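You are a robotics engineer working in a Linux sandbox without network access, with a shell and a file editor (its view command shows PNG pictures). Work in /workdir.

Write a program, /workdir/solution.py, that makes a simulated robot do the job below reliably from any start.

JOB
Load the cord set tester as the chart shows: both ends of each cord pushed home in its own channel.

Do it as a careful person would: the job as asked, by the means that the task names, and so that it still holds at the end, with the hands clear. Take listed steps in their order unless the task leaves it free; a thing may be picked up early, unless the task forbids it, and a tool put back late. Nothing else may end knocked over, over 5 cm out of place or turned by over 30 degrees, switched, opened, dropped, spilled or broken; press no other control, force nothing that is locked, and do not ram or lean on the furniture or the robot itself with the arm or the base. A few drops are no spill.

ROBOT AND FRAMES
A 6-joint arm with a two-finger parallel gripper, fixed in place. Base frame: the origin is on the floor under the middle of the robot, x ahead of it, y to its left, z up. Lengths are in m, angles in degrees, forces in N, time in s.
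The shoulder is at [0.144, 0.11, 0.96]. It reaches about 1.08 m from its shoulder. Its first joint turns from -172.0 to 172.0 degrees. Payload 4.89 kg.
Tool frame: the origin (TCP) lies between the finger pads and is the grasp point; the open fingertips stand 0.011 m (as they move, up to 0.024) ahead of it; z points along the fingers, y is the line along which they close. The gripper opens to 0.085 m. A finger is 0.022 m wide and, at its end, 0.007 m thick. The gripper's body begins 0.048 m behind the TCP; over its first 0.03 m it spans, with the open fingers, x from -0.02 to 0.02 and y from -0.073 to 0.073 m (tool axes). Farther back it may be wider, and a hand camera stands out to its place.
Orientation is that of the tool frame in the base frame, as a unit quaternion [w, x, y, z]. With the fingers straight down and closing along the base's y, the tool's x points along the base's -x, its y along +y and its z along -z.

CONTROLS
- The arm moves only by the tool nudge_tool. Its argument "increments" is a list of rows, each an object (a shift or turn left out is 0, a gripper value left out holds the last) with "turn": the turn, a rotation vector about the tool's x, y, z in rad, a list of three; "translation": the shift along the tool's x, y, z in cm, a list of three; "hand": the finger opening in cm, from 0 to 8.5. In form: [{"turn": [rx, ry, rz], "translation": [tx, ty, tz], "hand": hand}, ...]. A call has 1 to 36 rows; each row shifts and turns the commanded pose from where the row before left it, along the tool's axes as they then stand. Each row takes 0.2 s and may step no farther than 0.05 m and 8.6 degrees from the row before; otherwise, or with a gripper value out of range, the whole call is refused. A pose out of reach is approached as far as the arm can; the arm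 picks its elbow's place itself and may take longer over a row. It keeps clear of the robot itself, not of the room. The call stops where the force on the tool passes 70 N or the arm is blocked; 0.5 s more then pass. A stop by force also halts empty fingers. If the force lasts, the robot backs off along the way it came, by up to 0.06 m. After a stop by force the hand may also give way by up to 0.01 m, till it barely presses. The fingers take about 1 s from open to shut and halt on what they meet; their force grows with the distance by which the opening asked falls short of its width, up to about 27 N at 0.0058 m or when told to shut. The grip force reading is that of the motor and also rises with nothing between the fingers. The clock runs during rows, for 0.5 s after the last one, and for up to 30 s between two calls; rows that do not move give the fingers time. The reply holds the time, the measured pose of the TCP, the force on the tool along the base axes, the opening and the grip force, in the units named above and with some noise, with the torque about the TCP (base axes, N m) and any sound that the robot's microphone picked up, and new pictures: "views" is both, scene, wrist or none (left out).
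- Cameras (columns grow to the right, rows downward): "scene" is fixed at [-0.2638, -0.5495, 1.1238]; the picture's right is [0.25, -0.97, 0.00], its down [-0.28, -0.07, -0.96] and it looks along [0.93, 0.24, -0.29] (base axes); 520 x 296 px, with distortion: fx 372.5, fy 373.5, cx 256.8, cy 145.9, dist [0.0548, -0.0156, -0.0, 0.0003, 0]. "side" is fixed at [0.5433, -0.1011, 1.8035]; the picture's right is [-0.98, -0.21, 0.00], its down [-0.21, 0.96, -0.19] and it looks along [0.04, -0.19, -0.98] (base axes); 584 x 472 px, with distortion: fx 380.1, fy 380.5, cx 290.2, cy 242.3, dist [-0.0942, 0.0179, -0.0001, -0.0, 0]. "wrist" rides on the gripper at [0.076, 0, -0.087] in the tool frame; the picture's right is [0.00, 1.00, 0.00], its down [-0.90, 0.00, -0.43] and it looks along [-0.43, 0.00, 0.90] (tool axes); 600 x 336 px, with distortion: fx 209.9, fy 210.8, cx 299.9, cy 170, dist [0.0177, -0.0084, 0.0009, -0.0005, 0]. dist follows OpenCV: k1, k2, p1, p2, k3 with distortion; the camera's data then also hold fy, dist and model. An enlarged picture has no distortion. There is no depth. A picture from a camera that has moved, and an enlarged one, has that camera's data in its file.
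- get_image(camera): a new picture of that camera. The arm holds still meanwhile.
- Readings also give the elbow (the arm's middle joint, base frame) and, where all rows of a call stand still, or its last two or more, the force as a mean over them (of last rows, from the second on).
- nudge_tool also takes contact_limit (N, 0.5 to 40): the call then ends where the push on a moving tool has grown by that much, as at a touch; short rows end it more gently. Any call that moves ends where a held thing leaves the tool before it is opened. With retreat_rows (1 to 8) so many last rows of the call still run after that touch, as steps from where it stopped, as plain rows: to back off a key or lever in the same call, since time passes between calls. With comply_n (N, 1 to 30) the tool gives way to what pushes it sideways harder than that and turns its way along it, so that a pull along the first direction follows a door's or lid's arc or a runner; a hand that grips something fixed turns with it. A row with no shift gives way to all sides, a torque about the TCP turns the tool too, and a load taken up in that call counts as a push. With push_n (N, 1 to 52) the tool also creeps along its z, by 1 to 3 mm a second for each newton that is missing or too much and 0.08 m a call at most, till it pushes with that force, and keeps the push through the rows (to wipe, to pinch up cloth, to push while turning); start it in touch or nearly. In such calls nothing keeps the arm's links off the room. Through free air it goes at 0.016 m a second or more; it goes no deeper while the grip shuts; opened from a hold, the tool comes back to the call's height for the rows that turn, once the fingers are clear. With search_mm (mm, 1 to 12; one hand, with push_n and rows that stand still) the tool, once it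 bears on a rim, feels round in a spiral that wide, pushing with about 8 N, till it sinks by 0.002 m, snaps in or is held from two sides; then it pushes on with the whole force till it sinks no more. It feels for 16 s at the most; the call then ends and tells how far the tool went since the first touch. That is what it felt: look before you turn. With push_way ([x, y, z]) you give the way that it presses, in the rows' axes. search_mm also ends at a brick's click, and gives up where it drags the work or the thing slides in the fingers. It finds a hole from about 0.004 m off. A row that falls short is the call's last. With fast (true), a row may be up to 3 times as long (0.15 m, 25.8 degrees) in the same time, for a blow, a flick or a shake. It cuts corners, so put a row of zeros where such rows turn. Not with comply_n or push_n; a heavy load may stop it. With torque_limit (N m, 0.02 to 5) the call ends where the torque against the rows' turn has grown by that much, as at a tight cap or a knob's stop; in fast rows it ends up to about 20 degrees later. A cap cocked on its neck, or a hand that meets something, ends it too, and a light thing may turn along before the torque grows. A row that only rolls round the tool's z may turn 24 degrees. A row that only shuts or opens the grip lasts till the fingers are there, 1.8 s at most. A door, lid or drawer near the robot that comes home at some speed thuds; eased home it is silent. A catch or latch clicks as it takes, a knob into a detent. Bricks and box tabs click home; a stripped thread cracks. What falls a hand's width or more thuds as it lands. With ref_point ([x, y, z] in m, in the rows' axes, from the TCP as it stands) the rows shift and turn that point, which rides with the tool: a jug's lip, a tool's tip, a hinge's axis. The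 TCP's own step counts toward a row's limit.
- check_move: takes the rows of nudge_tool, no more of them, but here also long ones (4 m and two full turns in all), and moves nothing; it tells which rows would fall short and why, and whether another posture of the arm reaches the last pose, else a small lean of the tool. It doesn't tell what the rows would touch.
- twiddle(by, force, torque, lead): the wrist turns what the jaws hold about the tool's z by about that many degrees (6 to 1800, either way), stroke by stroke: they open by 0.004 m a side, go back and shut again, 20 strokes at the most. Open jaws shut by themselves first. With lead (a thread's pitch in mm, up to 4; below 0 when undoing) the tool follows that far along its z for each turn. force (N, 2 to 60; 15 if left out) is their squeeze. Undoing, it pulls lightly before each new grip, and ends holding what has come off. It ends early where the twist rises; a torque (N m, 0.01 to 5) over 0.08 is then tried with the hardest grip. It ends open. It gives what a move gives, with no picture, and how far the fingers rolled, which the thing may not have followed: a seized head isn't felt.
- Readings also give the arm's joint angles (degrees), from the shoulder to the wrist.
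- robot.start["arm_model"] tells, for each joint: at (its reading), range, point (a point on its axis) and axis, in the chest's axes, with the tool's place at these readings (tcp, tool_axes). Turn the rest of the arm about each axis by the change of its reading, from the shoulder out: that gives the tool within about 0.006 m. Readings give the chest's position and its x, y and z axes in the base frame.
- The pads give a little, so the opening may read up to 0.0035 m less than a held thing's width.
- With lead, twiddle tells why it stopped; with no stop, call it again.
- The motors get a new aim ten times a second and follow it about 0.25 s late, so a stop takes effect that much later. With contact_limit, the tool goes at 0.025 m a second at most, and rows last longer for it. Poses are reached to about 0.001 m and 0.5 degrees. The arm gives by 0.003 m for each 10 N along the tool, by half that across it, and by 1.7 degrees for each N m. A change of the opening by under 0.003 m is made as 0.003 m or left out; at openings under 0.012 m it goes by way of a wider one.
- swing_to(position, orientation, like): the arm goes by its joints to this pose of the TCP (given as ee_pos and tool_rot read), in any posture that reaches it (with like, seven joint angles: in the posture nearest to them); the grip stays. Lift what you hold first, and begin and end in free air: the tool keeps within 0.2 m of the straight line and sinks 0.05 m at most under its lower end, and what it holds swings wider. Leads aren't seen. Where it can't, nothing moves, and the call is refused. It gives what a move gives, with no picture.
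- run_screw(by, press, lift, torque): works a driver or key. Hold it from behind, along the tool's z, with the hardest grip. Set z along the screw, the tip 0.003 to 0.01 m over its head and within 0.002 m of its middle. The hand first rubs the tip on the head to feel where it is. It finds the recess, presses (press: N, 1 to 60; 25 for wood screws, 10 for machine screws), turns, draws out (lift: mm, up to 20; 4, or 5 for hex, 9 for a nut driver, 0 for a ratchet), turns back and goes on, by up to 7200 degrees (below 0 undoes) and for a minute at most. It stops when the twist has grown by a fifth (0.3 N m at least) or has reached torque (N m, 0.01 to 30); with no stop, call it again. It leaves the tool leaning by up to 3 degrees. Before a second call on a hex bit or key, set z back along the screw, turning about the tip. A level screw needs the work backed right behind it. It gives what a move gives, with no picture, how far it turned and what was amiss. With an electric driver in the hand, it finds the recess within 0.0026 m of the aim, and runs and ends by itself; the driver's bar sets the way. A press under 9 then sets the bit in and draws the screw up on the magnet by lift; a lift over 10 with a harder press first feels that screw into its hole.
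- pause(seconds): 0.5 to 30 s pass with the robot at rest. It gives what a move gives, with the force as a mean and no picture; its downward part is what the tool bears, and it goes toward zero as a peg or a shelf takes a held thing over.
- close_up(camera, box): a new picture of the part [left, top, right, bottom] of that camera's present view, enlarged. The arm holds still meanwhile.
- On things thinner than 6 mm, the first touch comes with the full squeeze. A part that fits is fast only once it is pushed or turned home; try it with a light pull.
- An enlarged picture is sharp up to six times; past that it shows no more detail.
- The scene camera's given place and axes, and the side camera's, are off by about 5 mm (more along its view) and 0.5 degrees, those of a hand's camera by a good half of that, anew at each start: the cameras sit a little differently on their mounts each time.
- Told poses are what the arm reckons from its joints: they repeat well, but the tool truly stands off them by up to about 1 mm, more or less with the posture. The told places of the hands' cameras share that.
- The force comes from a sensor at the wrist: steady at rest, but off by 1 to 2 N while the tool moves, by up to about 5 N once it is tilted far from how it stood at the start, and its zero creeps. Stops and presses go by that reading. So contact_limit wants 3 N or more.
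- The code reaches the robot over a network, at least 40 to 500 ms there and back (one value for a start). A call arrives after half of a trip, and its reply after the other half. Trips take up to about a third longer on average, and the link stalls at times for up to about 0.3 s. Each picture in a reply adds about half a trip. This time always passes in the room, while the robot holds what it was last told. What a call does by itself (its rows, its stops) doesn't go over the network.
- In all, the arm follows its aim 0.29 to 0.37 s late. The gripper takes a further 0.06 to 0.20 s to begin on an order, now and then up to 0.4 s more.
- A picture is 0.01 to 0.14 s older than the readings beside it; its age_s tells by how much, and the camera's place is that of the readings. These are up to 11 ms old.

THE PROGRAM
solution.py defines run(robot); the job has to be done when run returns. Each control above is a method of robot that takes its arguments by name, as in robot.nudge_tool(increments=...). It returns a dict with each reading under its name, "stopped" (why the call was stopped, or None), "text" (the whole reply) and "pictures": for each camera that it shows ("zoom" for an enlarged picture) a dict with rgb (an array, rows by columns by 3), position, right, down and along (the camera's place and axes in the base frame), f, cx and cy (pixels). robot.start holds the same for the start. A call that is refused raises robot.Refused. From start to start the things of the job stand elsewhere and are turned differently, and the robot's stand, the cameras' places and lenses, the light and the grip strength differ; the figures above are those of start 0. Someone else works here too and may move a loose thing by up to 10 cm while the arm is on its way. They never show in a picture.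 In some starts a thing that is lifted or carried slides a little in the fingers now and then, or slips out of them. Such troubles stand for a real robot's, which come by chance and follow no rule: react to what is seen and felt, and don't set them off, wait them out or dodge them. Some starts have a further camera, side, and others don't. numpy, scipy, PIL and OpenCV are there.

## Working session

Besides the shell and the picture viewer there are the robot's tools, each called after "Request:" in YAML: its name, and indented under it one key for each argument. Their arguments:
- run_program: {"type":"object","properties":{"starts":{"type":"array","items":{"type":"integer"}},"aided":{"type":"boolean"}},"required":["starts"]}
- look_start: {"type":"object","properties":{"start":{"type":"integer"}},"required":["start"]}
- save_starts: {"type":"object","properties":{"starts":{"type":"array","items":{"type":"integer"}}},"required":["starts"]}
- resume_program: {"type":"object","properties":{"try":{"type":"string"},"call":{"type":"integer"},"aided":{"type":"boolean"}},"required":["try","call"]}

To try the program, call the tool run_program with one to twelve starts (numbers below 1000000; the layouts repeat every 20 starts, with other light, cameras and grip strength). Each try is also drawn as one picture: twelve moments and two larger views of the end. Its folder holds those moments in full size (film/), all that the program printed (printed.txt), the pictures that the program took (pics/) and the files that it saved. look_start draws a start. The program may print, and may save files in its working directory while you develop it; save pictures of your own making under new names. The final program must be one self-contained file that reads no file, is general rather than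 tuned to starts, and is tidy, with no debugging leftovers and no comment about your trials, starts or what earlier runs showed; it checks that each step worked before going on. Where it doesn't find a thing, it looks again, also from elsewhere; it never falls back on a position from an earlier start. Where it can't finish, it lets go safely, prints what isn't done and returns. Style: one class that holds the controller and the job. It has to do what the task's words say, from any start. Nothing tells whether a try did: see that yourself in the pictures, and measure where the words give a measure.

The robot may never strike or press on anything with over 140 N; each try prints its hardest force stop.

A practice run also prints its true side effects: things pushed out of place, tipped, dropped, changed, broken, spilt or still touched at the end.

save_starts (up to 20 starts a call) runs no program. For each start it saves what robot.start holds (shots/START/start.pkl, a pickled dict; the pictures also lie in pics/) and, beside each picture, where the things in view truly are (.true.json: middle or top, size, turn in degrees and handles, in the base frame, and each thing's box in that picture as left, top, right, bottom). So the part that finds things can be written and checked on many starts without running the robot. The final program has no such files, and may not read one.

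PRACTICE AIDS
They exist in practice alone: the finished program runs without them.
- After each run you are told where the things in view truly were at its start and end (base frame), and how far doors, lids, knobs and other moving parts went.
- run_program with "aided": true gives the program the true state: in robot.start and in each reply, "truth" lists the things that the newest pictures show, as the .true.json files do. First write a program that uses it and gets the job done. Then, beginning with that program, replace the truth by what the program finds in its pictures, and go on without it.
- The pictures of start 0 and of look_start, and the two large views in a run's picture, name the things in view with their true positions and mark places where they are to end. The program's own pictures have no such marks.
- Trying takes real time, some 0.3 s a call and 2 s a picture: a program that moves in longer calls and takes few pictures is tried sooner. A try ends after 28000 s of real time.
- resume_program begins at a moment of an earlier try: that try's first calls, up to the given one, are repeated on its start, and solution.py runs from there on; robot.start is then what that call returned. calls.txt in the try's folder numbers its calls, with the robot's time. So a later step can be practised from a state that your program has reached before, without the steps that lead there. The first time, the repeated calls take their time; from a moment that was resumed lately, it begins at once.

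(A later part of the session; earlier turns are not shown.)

View /workdir/tmp/show.png

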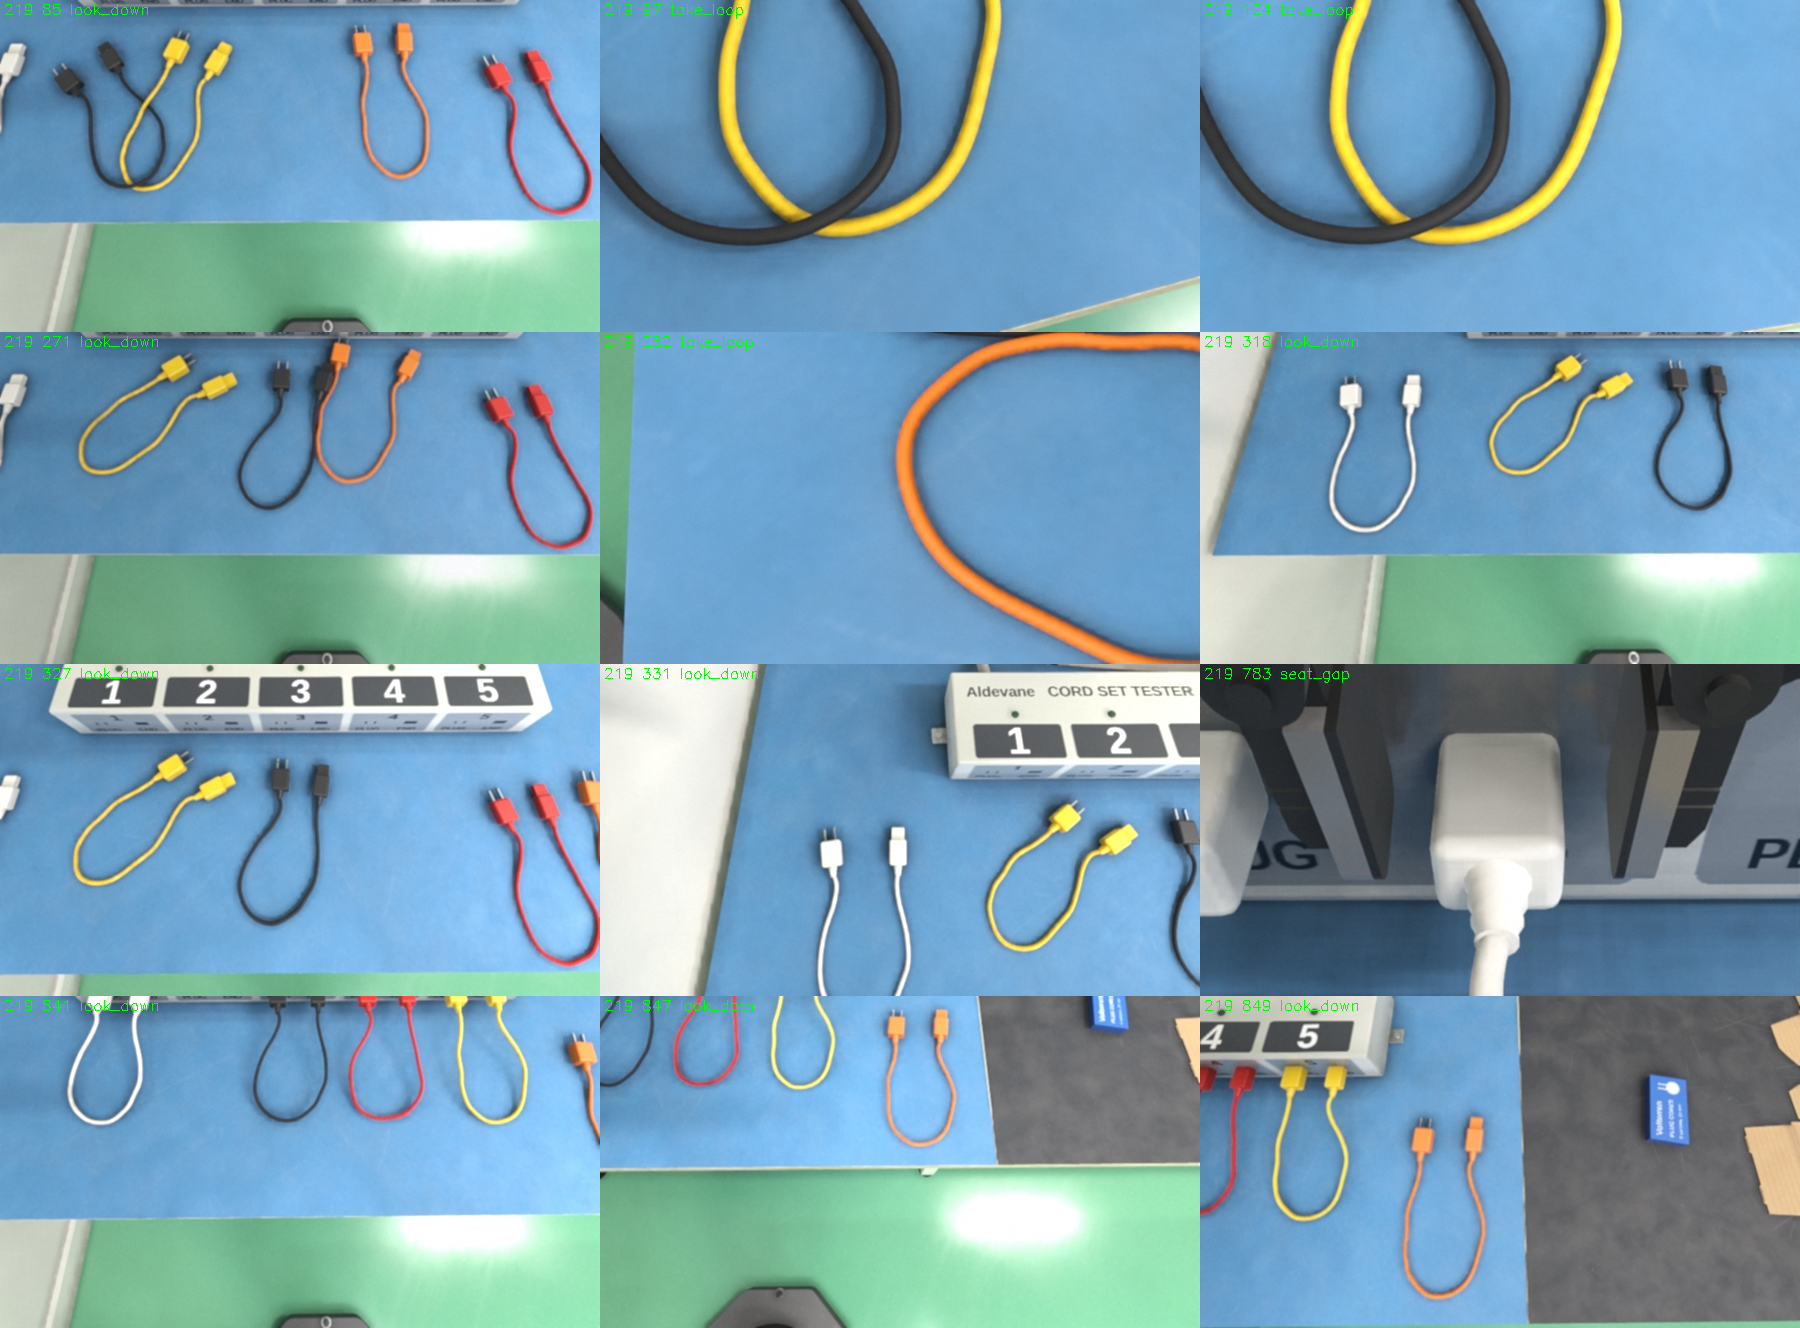

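View /workdir/runs/023_start219/film.png

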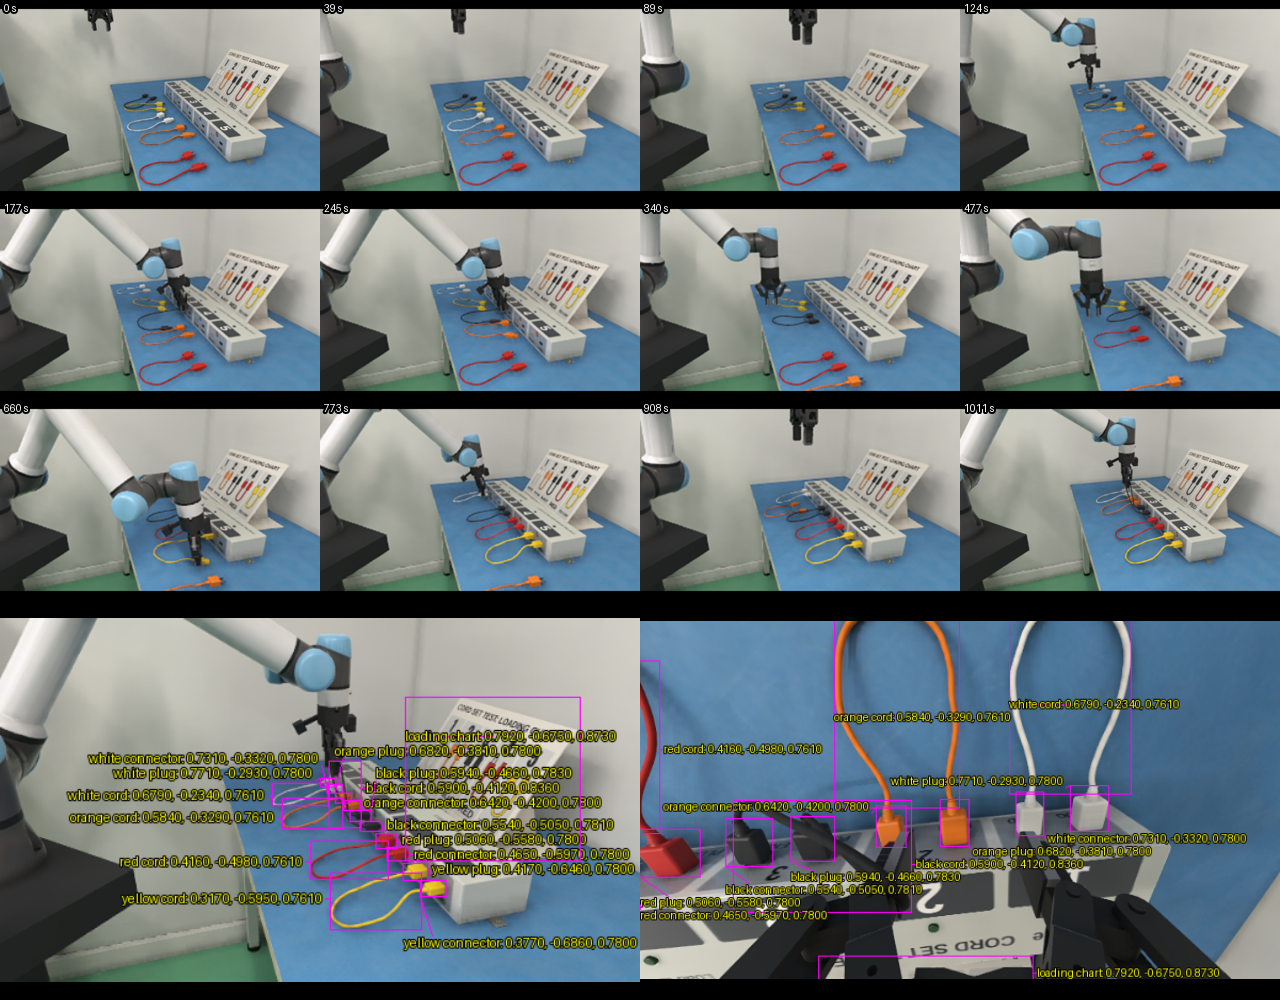

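```bash
cd /workdir; ls; ls src tmp; cat mk.sh; wc -l src/*.py; cat src/a_head.py
```

```text
mk.sh
pics
runs
shots
solution.py
src
src_v1
src_v2
start0
tmp
src:
a_head.py
b_vision.py
c_class.py
t_clasp.py
t_collect.py
t_debug.py
t_drop.py
t_final.py
t_res.py
t_res2.py
t_wrong.py

tmp:
T.py
a_try.py
b_try.py
base.py
cal1.py
cal2.py
chk.py
chk_look.py
cl.py
data.py
dv.py
f1.py
f2.py
f3.py
grab.py
grabs.pkl
lib.py
m_scene_0.png
m_scene_1.png
m_side_0.png
m_side_1.png
m_wrist_0.png
m_wrist_1.png
mont.py
old_sol.py
ov.py
pk.py
rep.py
seq.py
show.png
show.py
show1.png
sv.py
tt.py
v1.py
v2.py
v3.py
x0.npy
x1.py
x2.py
x3.py
#!/bin/bash
# mk.sh [final|drop|...]
cd /workdir
if [ "$1" = final ]; then cat src/a_head.py src/b_vision.py src/c_class.py src/t_final.py > solution.py
else cat src/a_head.py src/b_vision.py src/c_class.py src/t_debug.py ${1:+src/t_$1.py} > solution.py; fi
python3 -c "import ast;ast.parse(open('solution.py').read())"
  226 src/a_head.py
  326 src/b_vision.py
  583 src/c_class.py
   33 src/t_clasp.py
   21 src/t_collect.py
   64 src/t_debug.py
   18 src/t_drop.py
    4 src/t_final.py
   25 src/t_res.py
   14 src/t_res2.py
    9 src/t_wrong.py
 1323 total
"""Load the cord set tester: both ends of every cord pushed home in the channel the chart names.

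Once the tester is found, all geometry is in its frame: the origin is on the table under the middle
of its face, x runs to the right along the face, y into the tester and z up.
"""
import itertools
from types import SimpleNamespace

import cv2
import numpy as np
from scipy import ndimage
from scipy.optimize import least_squares
from scipy.sparse import coo_matrix
from scipy.sparse.csgraph import dijkstra
from scipy.spatial import cKDTree
from scipy.spatial.transform import Rotation

RIGHT, AHEAD, UP = np.eye(3)
TABLE_HEIGHT = 0.74
CELL = 0.001  # of the maps of the table

# The tester.
TESTER_HALF, TESTER_DEPTH, TESTER_TOP = 0.3275, 0.12, 0.075
LANES = 0.125 * np.arange(-2, 3)
SOCKET_HEIGHT = 0.04
SEATED_GAP = 0.001  # the most that an end which is home may seem to stand out
SOCKET_OFFSET = {"plug": -0.028, "connector": 0.028}
SOCKET_MARKS = {  # dark rectangles: middle across, middle up, width, height
    "plug": [(-0.00635, 0.0, 0.0027, 0.0075), (0.00635, 0.0, 0.0027, 0.0075)],
    "connector": [(0.0, -0.0004, 0.0172, 0.0100)],
}

# The cords.
CORD_LENGTH, CORD_RADIUS = 0.345, 0.0023
END_SIZE = {"plug": np.array([0.024, 0.03, 0.018]), "connector": np.array([0.021, 0.03, 0.016])}
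END_PINS = {  # middle across, size
    "plug": [(x, (0.0015, 0.0145, 0.00635)) for x in (-0.00635, 0.00635)],
    "connector": [(0.0, (0.016, 0.0135, 0.008))],
}
PARKED_SPAN = 0.117  # least distance between the middles of two cords laid side by side
SHADES = {  # colour, with the least and most light on it
    "white": ((243, 243, 242), 0.62, 1.2),
    "orange": ((250, 138, 56), 0.5, 1.2),
    "black": ((52, 54, 56), 0.2, 1.6),
    "red": ((215, 61, 58), 0.45, 1.25),
    "yellow": ((230, 196, 51), 0.5, 1.25),
    "table": ((85, 134, 180), 0.5, 1.35),
    "floor": ((102, 165, 133), 0.5, 1.4),
    "sheen": ((165, 215, 185), 0.8, 1.25),
    "grey": ((125, 128, 132), 0.85, 1.05),
}
COLOURS = list(SHADES)[:5]
VIVID = ("orange", "red", "yellow")
TABLE = list(SHADES).index("table")

# The hand.
CLEAR_ROWS = 195  # rows of the wrist picture that the open fingers leave free
WIDE_OPEN = 0.085
TRAVEL_HEIGHT = 0.13
LOOP_OPENING, LOOP_GRIP_HEIGHT = 0.024, 0.025
HANG, CARRY_HEIGHT = 0.229, 0.31  # how far a cord hangs below the tool, and the tool's height then
LONG_HANG = 0.41  # how far a cord hangs below the tool when it is held by an end
TOUCH_DOWN = 0.06  # how far from the tester a hanging cord's ends are set on the table
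END_OPENING, END_GRIP_HEIGHT, END_LEAN = 0.038, 0.0268, np.radians(12)
STAND_OFF = 0.029  # from home to where a held end is checked before it goes in


def rotation(vector):
    return Rotation.from_rotvec(vector).as_matrix()


def direction(heading):
    """Level unit vector; heading 0 faces the tester and grows to the left."""
    return np.array([-np.sin(heading), np.cos(heading), 0.0])


def heading_of(vector):
    return np.arctan2(-vector[0], vector[1])


def wrap(angle):
    return (angle + np.pi) % (2 * np.pi) - np.pi


def tool_axes(heading, lean=0.0, roll=0.0):
    """Fingers down, camera facing `heading`, tips leaning forward and rolled about that heading."""
    upright = np.column_stack([-AHEAD, -RIGHT, -UP])
    return rotation(heading * UP) @ rotation(roll * AHEAD) @ rotation(lean * RIGHT) @ upright


def clears_tester(pos, heading):
    """Whether half open fingers can come down to the table at that place."""
    half = 0.045 * np.abs(direction(heading + np.pi / 2)) + 0.013 * np.abs(direction(heading))
    return pos[1] + half[1] < -0.002 or abs(pos[0]) - half[0] > TESTER_HALF + 0.03


def project(view, points):
    local = (np.asarray(points) - view.pos) @ view.axes
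    return local[..., :2] / np.maximum(local[..., 2:], 1e-3) * view.focal + view.centre


def back_project(view, pixels, height):
    """The points at that height which the pixels show."""
    flat = (np.asarray(pixels, float) - view.centre) / view.focal
    rays = np.concatenate([flat, np.ones_like(flat[..., :1])], -1) @ view.axes.T
    return view.pos + rays * (height - view.pos[2]) / rays[..., 2:]


def sample(image, pixels):
    """Image values at a two-dimensional array of pixels; NaN outside the picture."""
    pixels = np.clip(pixels, -9, 9999).astype(np.float32)
    return cv2.remap(image, pixels[..., 0], pixels[..., 1], cv2.INTER_LINEAR,
                     borderMode=cv2.BORDER_CONSTANT, borderValue=(np.nan,) * 4)


def level_grid(xs, ys, height):
    x, y = np.meshgrid(xs, ys)
    return np.stack([x, y, np.full_like(x, height)], -1)


def shifted_camera(view, error):
    """The view with its camera moved by error[:3] and turned by error[3:], in its own axes."""
    return SimpleNamespace(**{**vars(view), "pos": view.pos + view.axes @ error[:3],
                              "axes": view.axes @ rotation(error[3:])})


def socket_outline(lane, kind):
    """Points on the rims of a socket's dark marks, with each rim's direction and outward normal."""
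    middle = np.array([lane + SOCKET_OFFSET[kind], 0, SOCKET_HEIGHT])
    rim = []
    for x, z, width, height in SOCKET_MARKS[kind]:
        centre = middle + [x, 0, z]
        for side, t in itertools.product((-1, 1), np.linspace(-0.32, 0.32, 6)):
            rim.append((centre + [side * width / 2, 0, t * height], UP, side * RIGHT))
            rim.append((centre + [t * width, 0, side * height / 2], RIGHT, side * UP))
    return np.array(rim).transpose(1, 0, 2)


def find_edges(view, pixels, normals, reach, dark_inside):
    """Where an outline lies in the view, within `reach` pixels: its pixels, a mask of the clear ones, a score."""
    image = cv2.GaussianBlur(view.image, (0, 0), 0.9)

    def contrast(places, width):
        step = np.nan_to_num(sample(image, places + width * normals) - sample(image, places - width * normals))
        return np.maximum(step.mean(-1), 0) if dark_inside else np.linalg.norm(step, axis=-1) / 3 ** 0.5

    span = np.arange(-reach, reach + 1)
    shifts = np.stack(np.meshgrid(span, span), -1).reshape(-1, 1, 2)
    scores = np.sqrt(contrast(pixels + shifts, 1.5)).mean(1)
    pixels = pixels + shifts[scores.argmax()]
    steps = np.arange(-3.5, 3.6, 0.25)
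    slopes = contrast(pixels + steps[:, None, None] * normals, 0.5).T
    near = np.abs(steps - steps[slopes.argmax(1)][:, None]) < 2
    weights = np.maximum(slopes - 0.6 * slopes.max(1, keepdims=True), 0) * near + 1e-12
    offsets = weights @ steps / weights.sum(1)
    return pixels + offsets[:, None] * normals, (slopes.max(1) > 2.5) & (np.abs(offsets) < 3), scores.max()


def find_marks(view, outline, reach):
    """Where a socket's outline lies in the view: pixels, normals and a mask of the clear ones."""
    points, along, outward = outline
    pixels = project(view, points)
    normals = (project(view, points + 1e-4 * along) - pixels)[:, ::-1] * [1, -1]
    normals *= np.sign(np.sum(normals * (project(view, points + 1e-4 * outward) - pixels), 1))[:, None]
    normals /= np.linalg.norm(normals, axis=1, keepdims=True)
    pixels, clear, _ = find_edges(view, pixels, normals, reach, True)
    return pixels, normals, clear


def level_shift(view, point, expected, found, normals, clear):
    """The level shift of a thing at `point` that takes its outline from where expected to where found, or None."""
    if clear.mean() < 0.55:
        return None
    gaps = np.sum((found - expected) * normals, 1)[clear]
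    start = np.linalg.lstsq(normals[clear], gaps, rcond=None)[0]
    shift = least_squares(lambda x: normals[clear] @ x - gaps, start, loss="soft_l1", f_scale=0.7).x
    return back_project(view, project(view, point) + shift, point[2]) - point


def fit_sights(sights):
    """Error of the tester's place (shift, turn) and of the camera's mount from (view, outline) pairs, or None."""
    spread = np.array([1, 1, 0.0005, 1] + [0.003] * 3 + [0.005] * 3 + [0.00025] * 3 * len(sights))
    error = np.zeros(len(spread))

    def corrected(view, x, k):
        view = shifted_camera(view, x[4:10])
        back = rotation(-x[3] * UP)
        view.pos, view.axes = back @ (view.pos - x[:3] - x[10 + 3 * k:13 + 3 * k]), back @ view.axes
        return view

    def misfit(x):
        errors = [np.sum((project(corrected(view, x, k), outline[0]) - pixels) * normals, 1) * clear / 0.7
                  for k, ((view, outline), (pixels, normals, clear)) in enumerate(zip(sights, marks))]
        return np.concatenate([*errors, x / spread])

    for _ in range(2):
        marks = [find_marks(corrected(view, error, k), outline, 70) for k, (view, outline) in enumerate(sights)]
        marks = [(pixels, normals, clear * (clear.mean() > 0.75)) for pixels, normals, clear in marks]
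        fit = least_squares(misfit, error, loss="soft_l1", f_scale=2, x_scale=0.001)
        error = fit.x
    if sum(clear.any() for _, _, clear in marks) < 5 or np.percentile(np.abs(fit.fun), 80) > 2.5:
        return None
    return error[:10]


def match_tester(view, around, facing):
    """Best fit of the tester's top (a light strip with five dark plates): score, origin, heading."""
    cell = 0.004
    x, y = np.meshgrid(np.arange(-0.324, 0.325, cell), np.arange(0, 0.113, cell))
    off_lane = np.abs(x[..., None] - LANES).min(-1)
    template = 1 - 0.75 * ((off_lane < 0.0555) & (y > 0.006) & (y < 0.05))
    template += 0.3 * ((off_lane < 0.012) & (y > 0.01) & (y < 0.046))
    template = cv2.GaussianBlur(template.astype(np.float32), (0, 0), 0.7)
    grid = level_grid(np.arange(-0.75, 0.75, cell), np.arange(-0.4, 0.5, cell), TESTER_TOP)
    red = np.ascontiguousarray(view.image[:CLEAR_ROWS, :, 0])

    def attempt(heading):
        turned = grid @ rotation(heading * UP).T + [around[0], around[1], 0]
        top = np.nan_to_num(sample(red, project(view, turned)), nan=float(np.median(red)))
        top += np.indices(top.shape).sum(0) % 2  # keeps blank areas from matching anything
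        _, score, _, (col, row) = cv2.minMaxLoc(cv2.matchTemplate(top, template, cv2.TM_CCOEFF_NORMED))
        return score, turned[row, col + template.shape[1] // 2] * [1, 1, 0], heading

    best = max((attempt(facing + a) for a in np.radians(np.arange(-70, 71, 2))), key=lambda fit: fit[0])
    return max((attempt(best[2] + a) for a in np.radians(np.arange(-1.5, 1.6, 0.25))), key=lambda fit: fit[0])
```

```bash
cd /workdir; cat src/b_vision.py
```

```text
def label_colours(image):
    """For each pixel the index in SHADES of the nearest shade, once the table's blue is made true."""
    image = np.nan_to_num(image)
    blue = (image[..., 2] > 1.4 * image[..., 0]) & (image[..., 2] > image[..., 1]) & (image[..., 2] > 60)
    if blue.sum() > 200:
        image = image * (SHADES["table"][0] / np.median(image[blue], 0))
    distances = []
    for colour, darkest, lightest in SHADES.values():
        level = np.clip(image @ colour / np.dot(colour, colour), darkest, lightest)
        distances.append(np.linalg.norm(image - level[..., None] * colour, axis=-1))
    return np.argmin(distances, 0)


def shadow_of(view, solids, corner, shape):
    """The cells that convex solids hide from the view, in a level grid that begins at `corner`."""
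    shadow = np.zeros(shape, np.uint8)
    for points in solids:
        cells = (back_project(view, project(view, points), corner[2]) - corner)[:, :2] / CELL
        cv2.fillConvexPoly(shadow, cv2.convexHull(np.round(16 * cells).astype(np.int32)), 1, shift=4)
    return shadow


def table_map(view):
    """The view's colour labels on a level grid at the height of a lying cord; -1 where it doesn't show the table."""
    low, high = np.sort(back_project(view, np.array([[0, 0], view.image.shape[1::-1]]), 0), 0)
    grid = level_grid(np.arange(low[0], high[0], CELL), np.arange(low[1], min(high[1], 0.2), CELL), CORD_RADIUS)
    image = sample(view.image, project(view, grid))
    tester = np.array(list(itertools.product((-TESTER_HALF, TESTER_HALF), (0, TESTER_DEPTH), (0, TESTER_TOP))))
    hidden = np.isnan(image[..., 0]) | (shadow_of(view, [tester], grid[0, 0], grid.shape[:2]) > 0)
    return SimpleNamespace(view=view, grid=grid, labels=np.where(hidden, -1, label_colours(image)))


def mask_of(seen, colour):
    return (seen.labels == COLOURS.index(colour)).astype(np.uint8)


def table_edges(maps):
    """Where the blue table ends to the left, to the right and in front."""
    across = np.concatenate([seen.grid[0, (seen.labels == TABLE).mean(0) > 0.3, 0] for seen in maps])
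    front = np.median([seen.grid[(seen.labels == TABLE).mean(1) > 0.3, 0, 1].min() for seen in maps])
    return SimpleNamespace(left=across.min(), right=across.max(), front=front)


def disk(radius):
    return cv2.getStructuringElement(cv2.MORPH_ELLIPSE, (2 * round(radius) + 1,) * 2)


def end_solids(kind):
    """Corners of an end's convex parts (body, boot, then pins), about its body's middle; it points along y."""
    size = END_SIZE[kind]
    signs = np.array(list(itertools.product((-1, 1), repeat=3)))
    arc = np.linspace(0, np.pi / 2, 5)
    octant = np.array([[np.cos(a) * np.cos(b), np.sin(a) * np.cos(b), np.sin(b)] for a in arc for b in arc])
    body = ((size / 2 - 0.0032 + 0.0032 * octant) * signs[:, None]).reshape(-1, 3)
    boot = np.array([[radius * np.cos(a), y - size[1] / 2, radius * np.sin(a)]
                     for y, radius in ((0, 0.0052), (-0.012, 0.0034)) for a in np.arange(16) * np.pi / 8])
    pins = [signs * np.array(pin) / 2 + [x, (size[1] + pin[1]) / 2, 0] for x, pin in END_PINS[kind]]
    return [body, boot, *pins]


def end_outline(view, kind, middle, heading, pitch, with_pins):
    """Points on an end's silhouette in the view, about its middle, and their outward normals in the picture."""
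    solids = [solid @ (rotation(heading * UP) @ rotation(pitch * RIGHT)).T for solid in end_solids(kind)]
    flat = [project(view, middle + solid).astype(np.float32) for solid in solids]
    rings = [cv2.convexHull(pixels, returnPoints=False)[:, 0] for pixels in flat]
    points, normals = [], []
    for k in range(len(solids) if with_pins else 2):
        ring = np.append(rings[k], rings[k][0])
        sides = np.diff(flat[k][ring], axis=0)
        run = np.append(0, np.cumsum(np.linalg.norm(sides, axis=1)))
        for at in np.linspace(0, run[-1], (100, 30, 70, 70)[k], endpoint=False):
            side = np.searchsorted(run, at, "right") - 1
            point = np.array([np.interp(at, run, column) for column in solids[k][ring].T])
            pixel = project(view, middle + point).tolist()
            if all(cv2.pointPolygonTest(flat[n][rings[n]], pixel, True) < -2 for n in range(len(solids)) if n != k):
                points.append(point)
                normals.append(sides[side, ::-1] * [1, -1] / np.linalg.norm(sides[side]))
    return np.array(points), np.array(normals)


def end_shift(view, kind, middle, reach):
    """How far an end that is level and square to the tester lies from `middle`; None if it isn't seen."""
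    points, normals = end_outline(view, kind, middle, 0, 0, False)
    pixels = project(view, middle + points)
    found, clear, _ = find_edges(view, pixels, normals, reach, False)
    return level_shift(view, middle, pixels, found, normals, clear)


def fit_lying_end(view, kind, middle, heading):
    """The middle and the pitch of an end that rests on what a level one at `middle` would; None if it isn't seen."""
    def attempt(shift, pitch, reach):
        lowest = (np.vstack(end_solids(kind)) @ rotation(pitch * RIGHT).T)[:, 2].min()
        centre = middle + shift - (lowest + END_SIZE[kind][2] / 2) * UP
        points, normals = end_outline(view, kind, centre, heading, pitch, True)
        pixels = project(view, centre + points)
        found, clear, score = find_edges(view, pixels, normals, reach, False)
        more = level_shift(view, centre, pixels, found, normals, clear)
        return (0, pitch, shift, None) if more is None else (score, pitch, shift + more, centre + more)

    def best_of(shift, pitches, reach):
        return max((attempt(shift, pitch, reach) for pitch in pitches), key=lambda fit: fit[0])

    _, pitch, shift, _ = best_of(np.zeros(3), np.radians(np.arange(-18, 16, 3)), 32)
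    _, pitch, shift, centre = best_of(shift, pitch + np.radians(np.arange(-2, 2.1, 0.5)), 5)
    return None if centre is None else (centre, pitch)


def socket_shift(view, lane, kind):
    """How far a socket lies from where it is reckoned to be; None if it isn't seen."""
    outline = socket_outline(lane, kind)
    return level_shift(view, outline[0].mean(0), project(view, outline[0]), *find_marks(view, outline, 20))


def end_shadow(seen, kind, middle, heading, corner, shape):
    """The cells that an end's coloured parts cover, in a patch of the map that begins at `corner`."""
    solids = [middle + solid @ rotation(heading * UP).T for solid in end_solids(kind)[:2 if kind == "plug" else 3]]
    return shadow_of(seen.view, solids, corner, shape)


def thick_spots(mask):
    """Cells at the middle of those thick parts of the mask that are about as large as one end or two."""
    thick = cv2.morphologyEx(mask, cv2.MORPH_OPEN, disk(0.005 / CELL))
    _, _, stats, middles = cv2.connectedComponentsWithStats(thick)
    areas = stats[:, cv2.CC_STAT_AREA] * CELL ** 2
    return [(round(middles[k, 1]), round(middles[k, 0])) for k in np.argsort(-areas) if 0.0002 < areas[k] < 0.003][:4]


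def find_end(seen, mask, kind):
    """The end of that kind which fits the mask best, lying flat on the table; it is struck from the mask."""
    half = round(0.042 / CELL)

    def attempt(spot, heading, with_cord=False):
        window = tuple(slice(max(k - 2 * half, 0), k + 2 * half) for k in spot)
        places = seen.grid[window]
        around = np.array([*seen.grid[spot][:2], END_SIZE[kind][2] / 2])
        corner = seen.grid[spot] - np.array([half, half, 0]) * CELL
        shadow = end_shadow(seen, kind, around, heading, corner, (2 * half + 1,) * 2)
        kernel = 2.0 * shadow - cv2.dilate(shadow, disk(0.004 / CELL))
        if with_cord:  # the cord that leaves the boot tells the back from the front
            cv2.circle(kernel, [round(k) for k in half - 0.034 * direction(heading)[:2] / CELL], 6, 1, -1)
        scores = cv2.filter2D(np.float32(mask[window]), -1, kernel / shadow.sum(), borderType=cv2.BORDER_CONSTANT)
        best = scores > scores.max() - 0.01
        best &= np.linalg.norm(places - places.reshape(-1, 3)[scores.argmax()], axis=2) < 0.004
        return SimpleNamespace(kind=kind, spot=spot, score=scores.max(), heading=wrap(heading),
                               middle=np.array([*places[best].mean(0)[:2], around[2]]))

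    fits = [attempt(spot, a, True) for spot in thick_spots(mask) for a in np.radians(np.arange(-180, 180, 12))]
    if not fits:
        return None
    end = max(fits, key=lambda fit: fit.score)
    fits = [attempt(end.spot, end.heading + a) for a in np.radians(np.arange(-12, 13, 2))]
    end = max(fits, key=lambda fit: fit.score)
    if end.score < 0.5:
        return None
    mask[cv2.dilate(end_shadow(seen, kind, end.middle, end.heading, seen.grid[0, 0], mask.shape), disk(1)) > 0] = 0
    return end


def cheapest_ways(cost, start):
    """Dijkstra over a grid of costs from one cell: total cost and predecessor of each cell."""
    index = np.arange(cost.size).reshape(cost.shape)
    pairs = [(index[:, 1:], index[:, :-1], 1), (index[1:], index[:-1], 1),
             (index[1:, 1:], index[:-1, :-1], 2 ** 0.5), (index[1:, :-1], index[:-1, 1:], 2 ** 0.5)]
    first, second = (np.concatenate([pair[k].ravel() for pair in pairs]) for k in (0, 1))
    length = np.concatenate([np.full(pair[0].size, pair[2]) for pair in pairs])
    weight = length * (cost.ravel()[first] + cost.ravel()[second]) / 2
    graph = coo_matrix((weight, (first, second)), (cost.size, cost.size))
    return dijkstra(graph, directed=False, indices=start, return_predecessors=True)


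def trace_cord(seen, colour):
    """A loose cord: its ends, its course from plug to connector, and the colour label that shows along that."""
    own = mask_of(seen, colour)
    rest = own.copy()
    ends = {kind: find_end(seen, rest, kind) for kind in ("connector", "plug")}
    if None in ends.values():
        return None
    if colour not in VIVID:  # the rim of a vivid cord can pass for black or white
        own[cv2.dilate(sum(mask_of(seen, other) for other in VIVID), disk(2)) > 0] = 0
    cords = sum(mask_of(seen, other) for other in COLOURS)
    cost = np.where(cv2.dilate(cords, disk(2)), 8.0, 40.0)
    cost = np.where(own, 2 - cv2.GaussianBlur(own.astype(np.float32), (0, 0), 1.5), cost)
    points = seen.grid.reshape(-1, 3)
    boots = [np.linalg.norm(points - (ends[kind].middle - 0.027 * direction(ends[kind].heading)), axis=1).argmin()
             for kind in ("plug", "connector")]
    totals, previous = cheapest_ways(cost, boots)

    def way(side, cell):
        cells = [cell]
        while cells[-1] != boots[side]:
            cells.append(previous[side, cells[-1]])
        return cells

    def course_of(cells):
        course = ndimage.gaussian_filter1d(points[cells], 4, axis=0, mode="nearest")
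        return course, np.append(0, np.cumsum(np.linalg.norm(np.diff(course, axis=0), axis=1)))

    cells = way(1, boots[0])
    if np.mean(cords.ravel()[cells]) < 0.93:
        return None
    if course_of(cells)[1][-1] < 0.8 * CORD_LENGTH:  # it touches itself: go by way of its farthest point
        pieces = ndimage.label(cv2.dilate(own, disk(2)))[0].ravel()
        joined = np.isin(pieces, pieces[cells]) & (own.ravel() > 0) & (totals.min(0) * CELL < CORD_LENGTH)
        far = np.where(joined, totals.min(0), 0).argmax()
        cells = way(0, far)[::-1] + way(1, far)
    course, run = course_of(cells)
    if not 0.75 < run[-1] / CORD_LENGTH < 1.2:
        return None
    return SimpleNamespace(colour=colour, ends=ends, course=course, run=run, shown=seen.labels.ravel()[cells])


def lies_under(cord, other):
    """Whether the other cord covers this one; of two that cover each other, the place nearest the loops counts."""
    loops = np.mean([each.course[len(each.course) // 2] for each in (cord, other)], 0)

    def nearest_cover(lower, upper):
        points = lower.course[lower.shown == COLOURS.index(upper.colour)]
        points = points[cKDTree(cord_points(upper)[:, :2]).query(points[:, :2])[0] < 0.008]
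        return np.linalg.norm(points - loops, axis=1).min() if len(points) > 1 else np.inf

    return nearest_cover(cord, other) < nearest_cover(other, cord)


def read_chart(view):
    """The colours of the drawn cords from the chart's first column to its last, or None."""
    top = int(np.clip(project(view, [0, TESTER_DEPTH, TESTER_TOP])[1], 0, view.image.shape[0] / 2)) + 4
    labels, grey = label_colours(view.image)[top:], view.image[top:].mean(2)
    places = {}
    for k, colour in enumerate(COLOURS):
        if colour != "white":
            drawn = cv2.morphologyEx((labels == k).astype(np.float32), cv2.MORPH_OPEN, disk(4))
            weight = cv2.GaussianBlur(drawn, (0, 0), 13)
            if weight.max() < 0.15:
                return None
            places[colour] = np.array(np.unravel_index(weight.argmax(), weight.shape))[::-1]
    order = sorted(places, key=lambda colour: -places[colour][0])  # the wrist camera sees the chart upside down
    steps = np.diff([places[colour] for colour in order], axis=0)
    pitch = np.sort(steps, 0)[1]
    columns = np.maximum(np.round(steps[:, 0] / min(pitch[0], -1)), 1)
    if columns.sum() > 4 or np.abs(steps - columns[:, None] * pitch).max() > 0.25 * -pitch[0]:
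        return None
    if columns.sum() == 4:
        order.insert(columns.argmax() + 1, "white")
        return order
    lines = cv2.blur(cv2.morphologyEx(grey, cv2.MORPH_BLACKHAT, disk(3)), (int(-0.7 * pitch[0]),) * 2)
    before, after = np.nan_to_num(sample(lines, np.array([[places[order[0]] - pitch, places[order[-1]] + pitch]]))[0])
    if max(before, after) < 1.5 * min(before, after):
        return None
    return ["white", *order] if before > after else [*order, "white"]


def cord_points(cord):
    """Points all over a loose cord, with the corners of its ends."""
    corners = [end.middle + np.vstack(end_solids(kind))[::4] @ rotation(end.heading * UP).T
               for kind, end in cord.ends.items()]
    return np.vstack([cord.course, *corners])


def loop_hold(cord, others, leeway):
    """Where to grip a cord, within `leeway` of its middle and clear of the others, and its way to the connector."""
    off_middle = np.abs(cord.run - cord.run[-1] / 2)
    crowd = cKDTree(np.vstack([np.full((1, 3), 9.0), *map(cord_points, others)])[:, :2])
    room = np.minimum(crowd.query(cord.course[:, :2])[0], 0.024)
    k = np.argmax(np.where(off_middle < leeway, room - 0.01 * off_middle / leeway, -1))
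    along = cord.course[k + 6] - cord.course[k - 6]
    return cord.course[k], along / np.linalg.norm(along)


def cord_nearby(view, colour, point, along):
    """The point on the cord abreast of `point`, if the cord still runs there in that direction; else None."""
    across = np.cross(along, UP)
    offsets = np.arange(-0.02, 0.0201, 0.0005)
    grid = point + offsets[:, None, None] * across + np.arange(-0.007, 0.0071, 0.0005)[:, None] * along
    own = (label_colours(view.image) == COLOURS.index(colour)).astype(np.float32)
    cover = np.nan_to_num(sample(own, project(view, grid))).mean(1)
    ridge = np.convolve(cover, np.array([-1] * 5 + [0] * 3 + [2] * 7 + [0] * 3 + [-1] * 5) / 14, "valid")
    return point + offsets[11 + ridge.argmax()] * across if ridge.max() > 0.35 else None


def swing_path(low, high, count):
    """Points from beyond `low` to `high` on a flattened quarter circle, as a cord's middle goes round its ends."""
    parts = (1 - np.cos(np.pi * np.arange(1, count + 1) / count)) / 2
    level = (1 - np.cos(np.pi / 2 * parts) + parts) / 2
    up = (np.sin(np.pi / 2 * parts) + parts) / 2
    return low + (high - low) * np.column_stack([level, level, up])


def taken_span(cord):
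    """The stretch along the tester in which no other cord can be laid down because of this one."""
    points = cord_points(cord)
    room = np.interp(points[:, 1], [-0.31, -0.25, -0.19, -0.15], [0.0, 0.048, 0.048, 0.062])
    return (points[:, 0] - room).min(), (points[:, 0] + room).max()


def plan_moves(spans, under, goals, places, detours, slack):
    """Moves (colour, place) that bring each loose cord to its lane with at most so many detours, or None.

    `places` are those at which a cord may be parked, and `slack` is how far cords may crowd each other.
    """
    def free(place, colour, margin):
        return all(not low + slack - margin < place < high - slack + margin
                   for other, (low, high) in spans.items() if other != colour)

    def without(colour):
        return {other: over - {colour} for other, over in under.items() if other != colour}

    if not spans:
        return []
    uppermost = [colour for colour in spans if not under.get(colour)]
    for colour in uppermost:
        if free(goals[colour], colour, 0.01):
            left = [place for place in places if abs(place - goals[colour]) > PARKED_SPAN - 0.01 - slack]
            others = {other: span for other, span in spans.items() if other != colour}
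            rest = plan_moves(others, without(colour), goals, left, detours, slack)
            return None if rest is None else [(colour, goals[colour]), *rest]
    for colour in uppermost if detours else []:
        open_places = np.array([place for place in places if free(place, colour, 0)])
        for stretch in np.split(open_places, 1 + np.flatnonzero(np.diff(open_places) > 0.015)):
            for place in dict.fromkeys(stretch[[len(stretch) // 2, 0, -1]] if len(stretch) else []):
                parked = {**spans, colour: (place - PARKED_SPAN, place + PARKED_SPAN)}
                rest = plan_moves(parked, without(colour), goals, places, detours - 1, slack)
                if rest is not None:
                    return [(colour, place), *rest]
    return None
```

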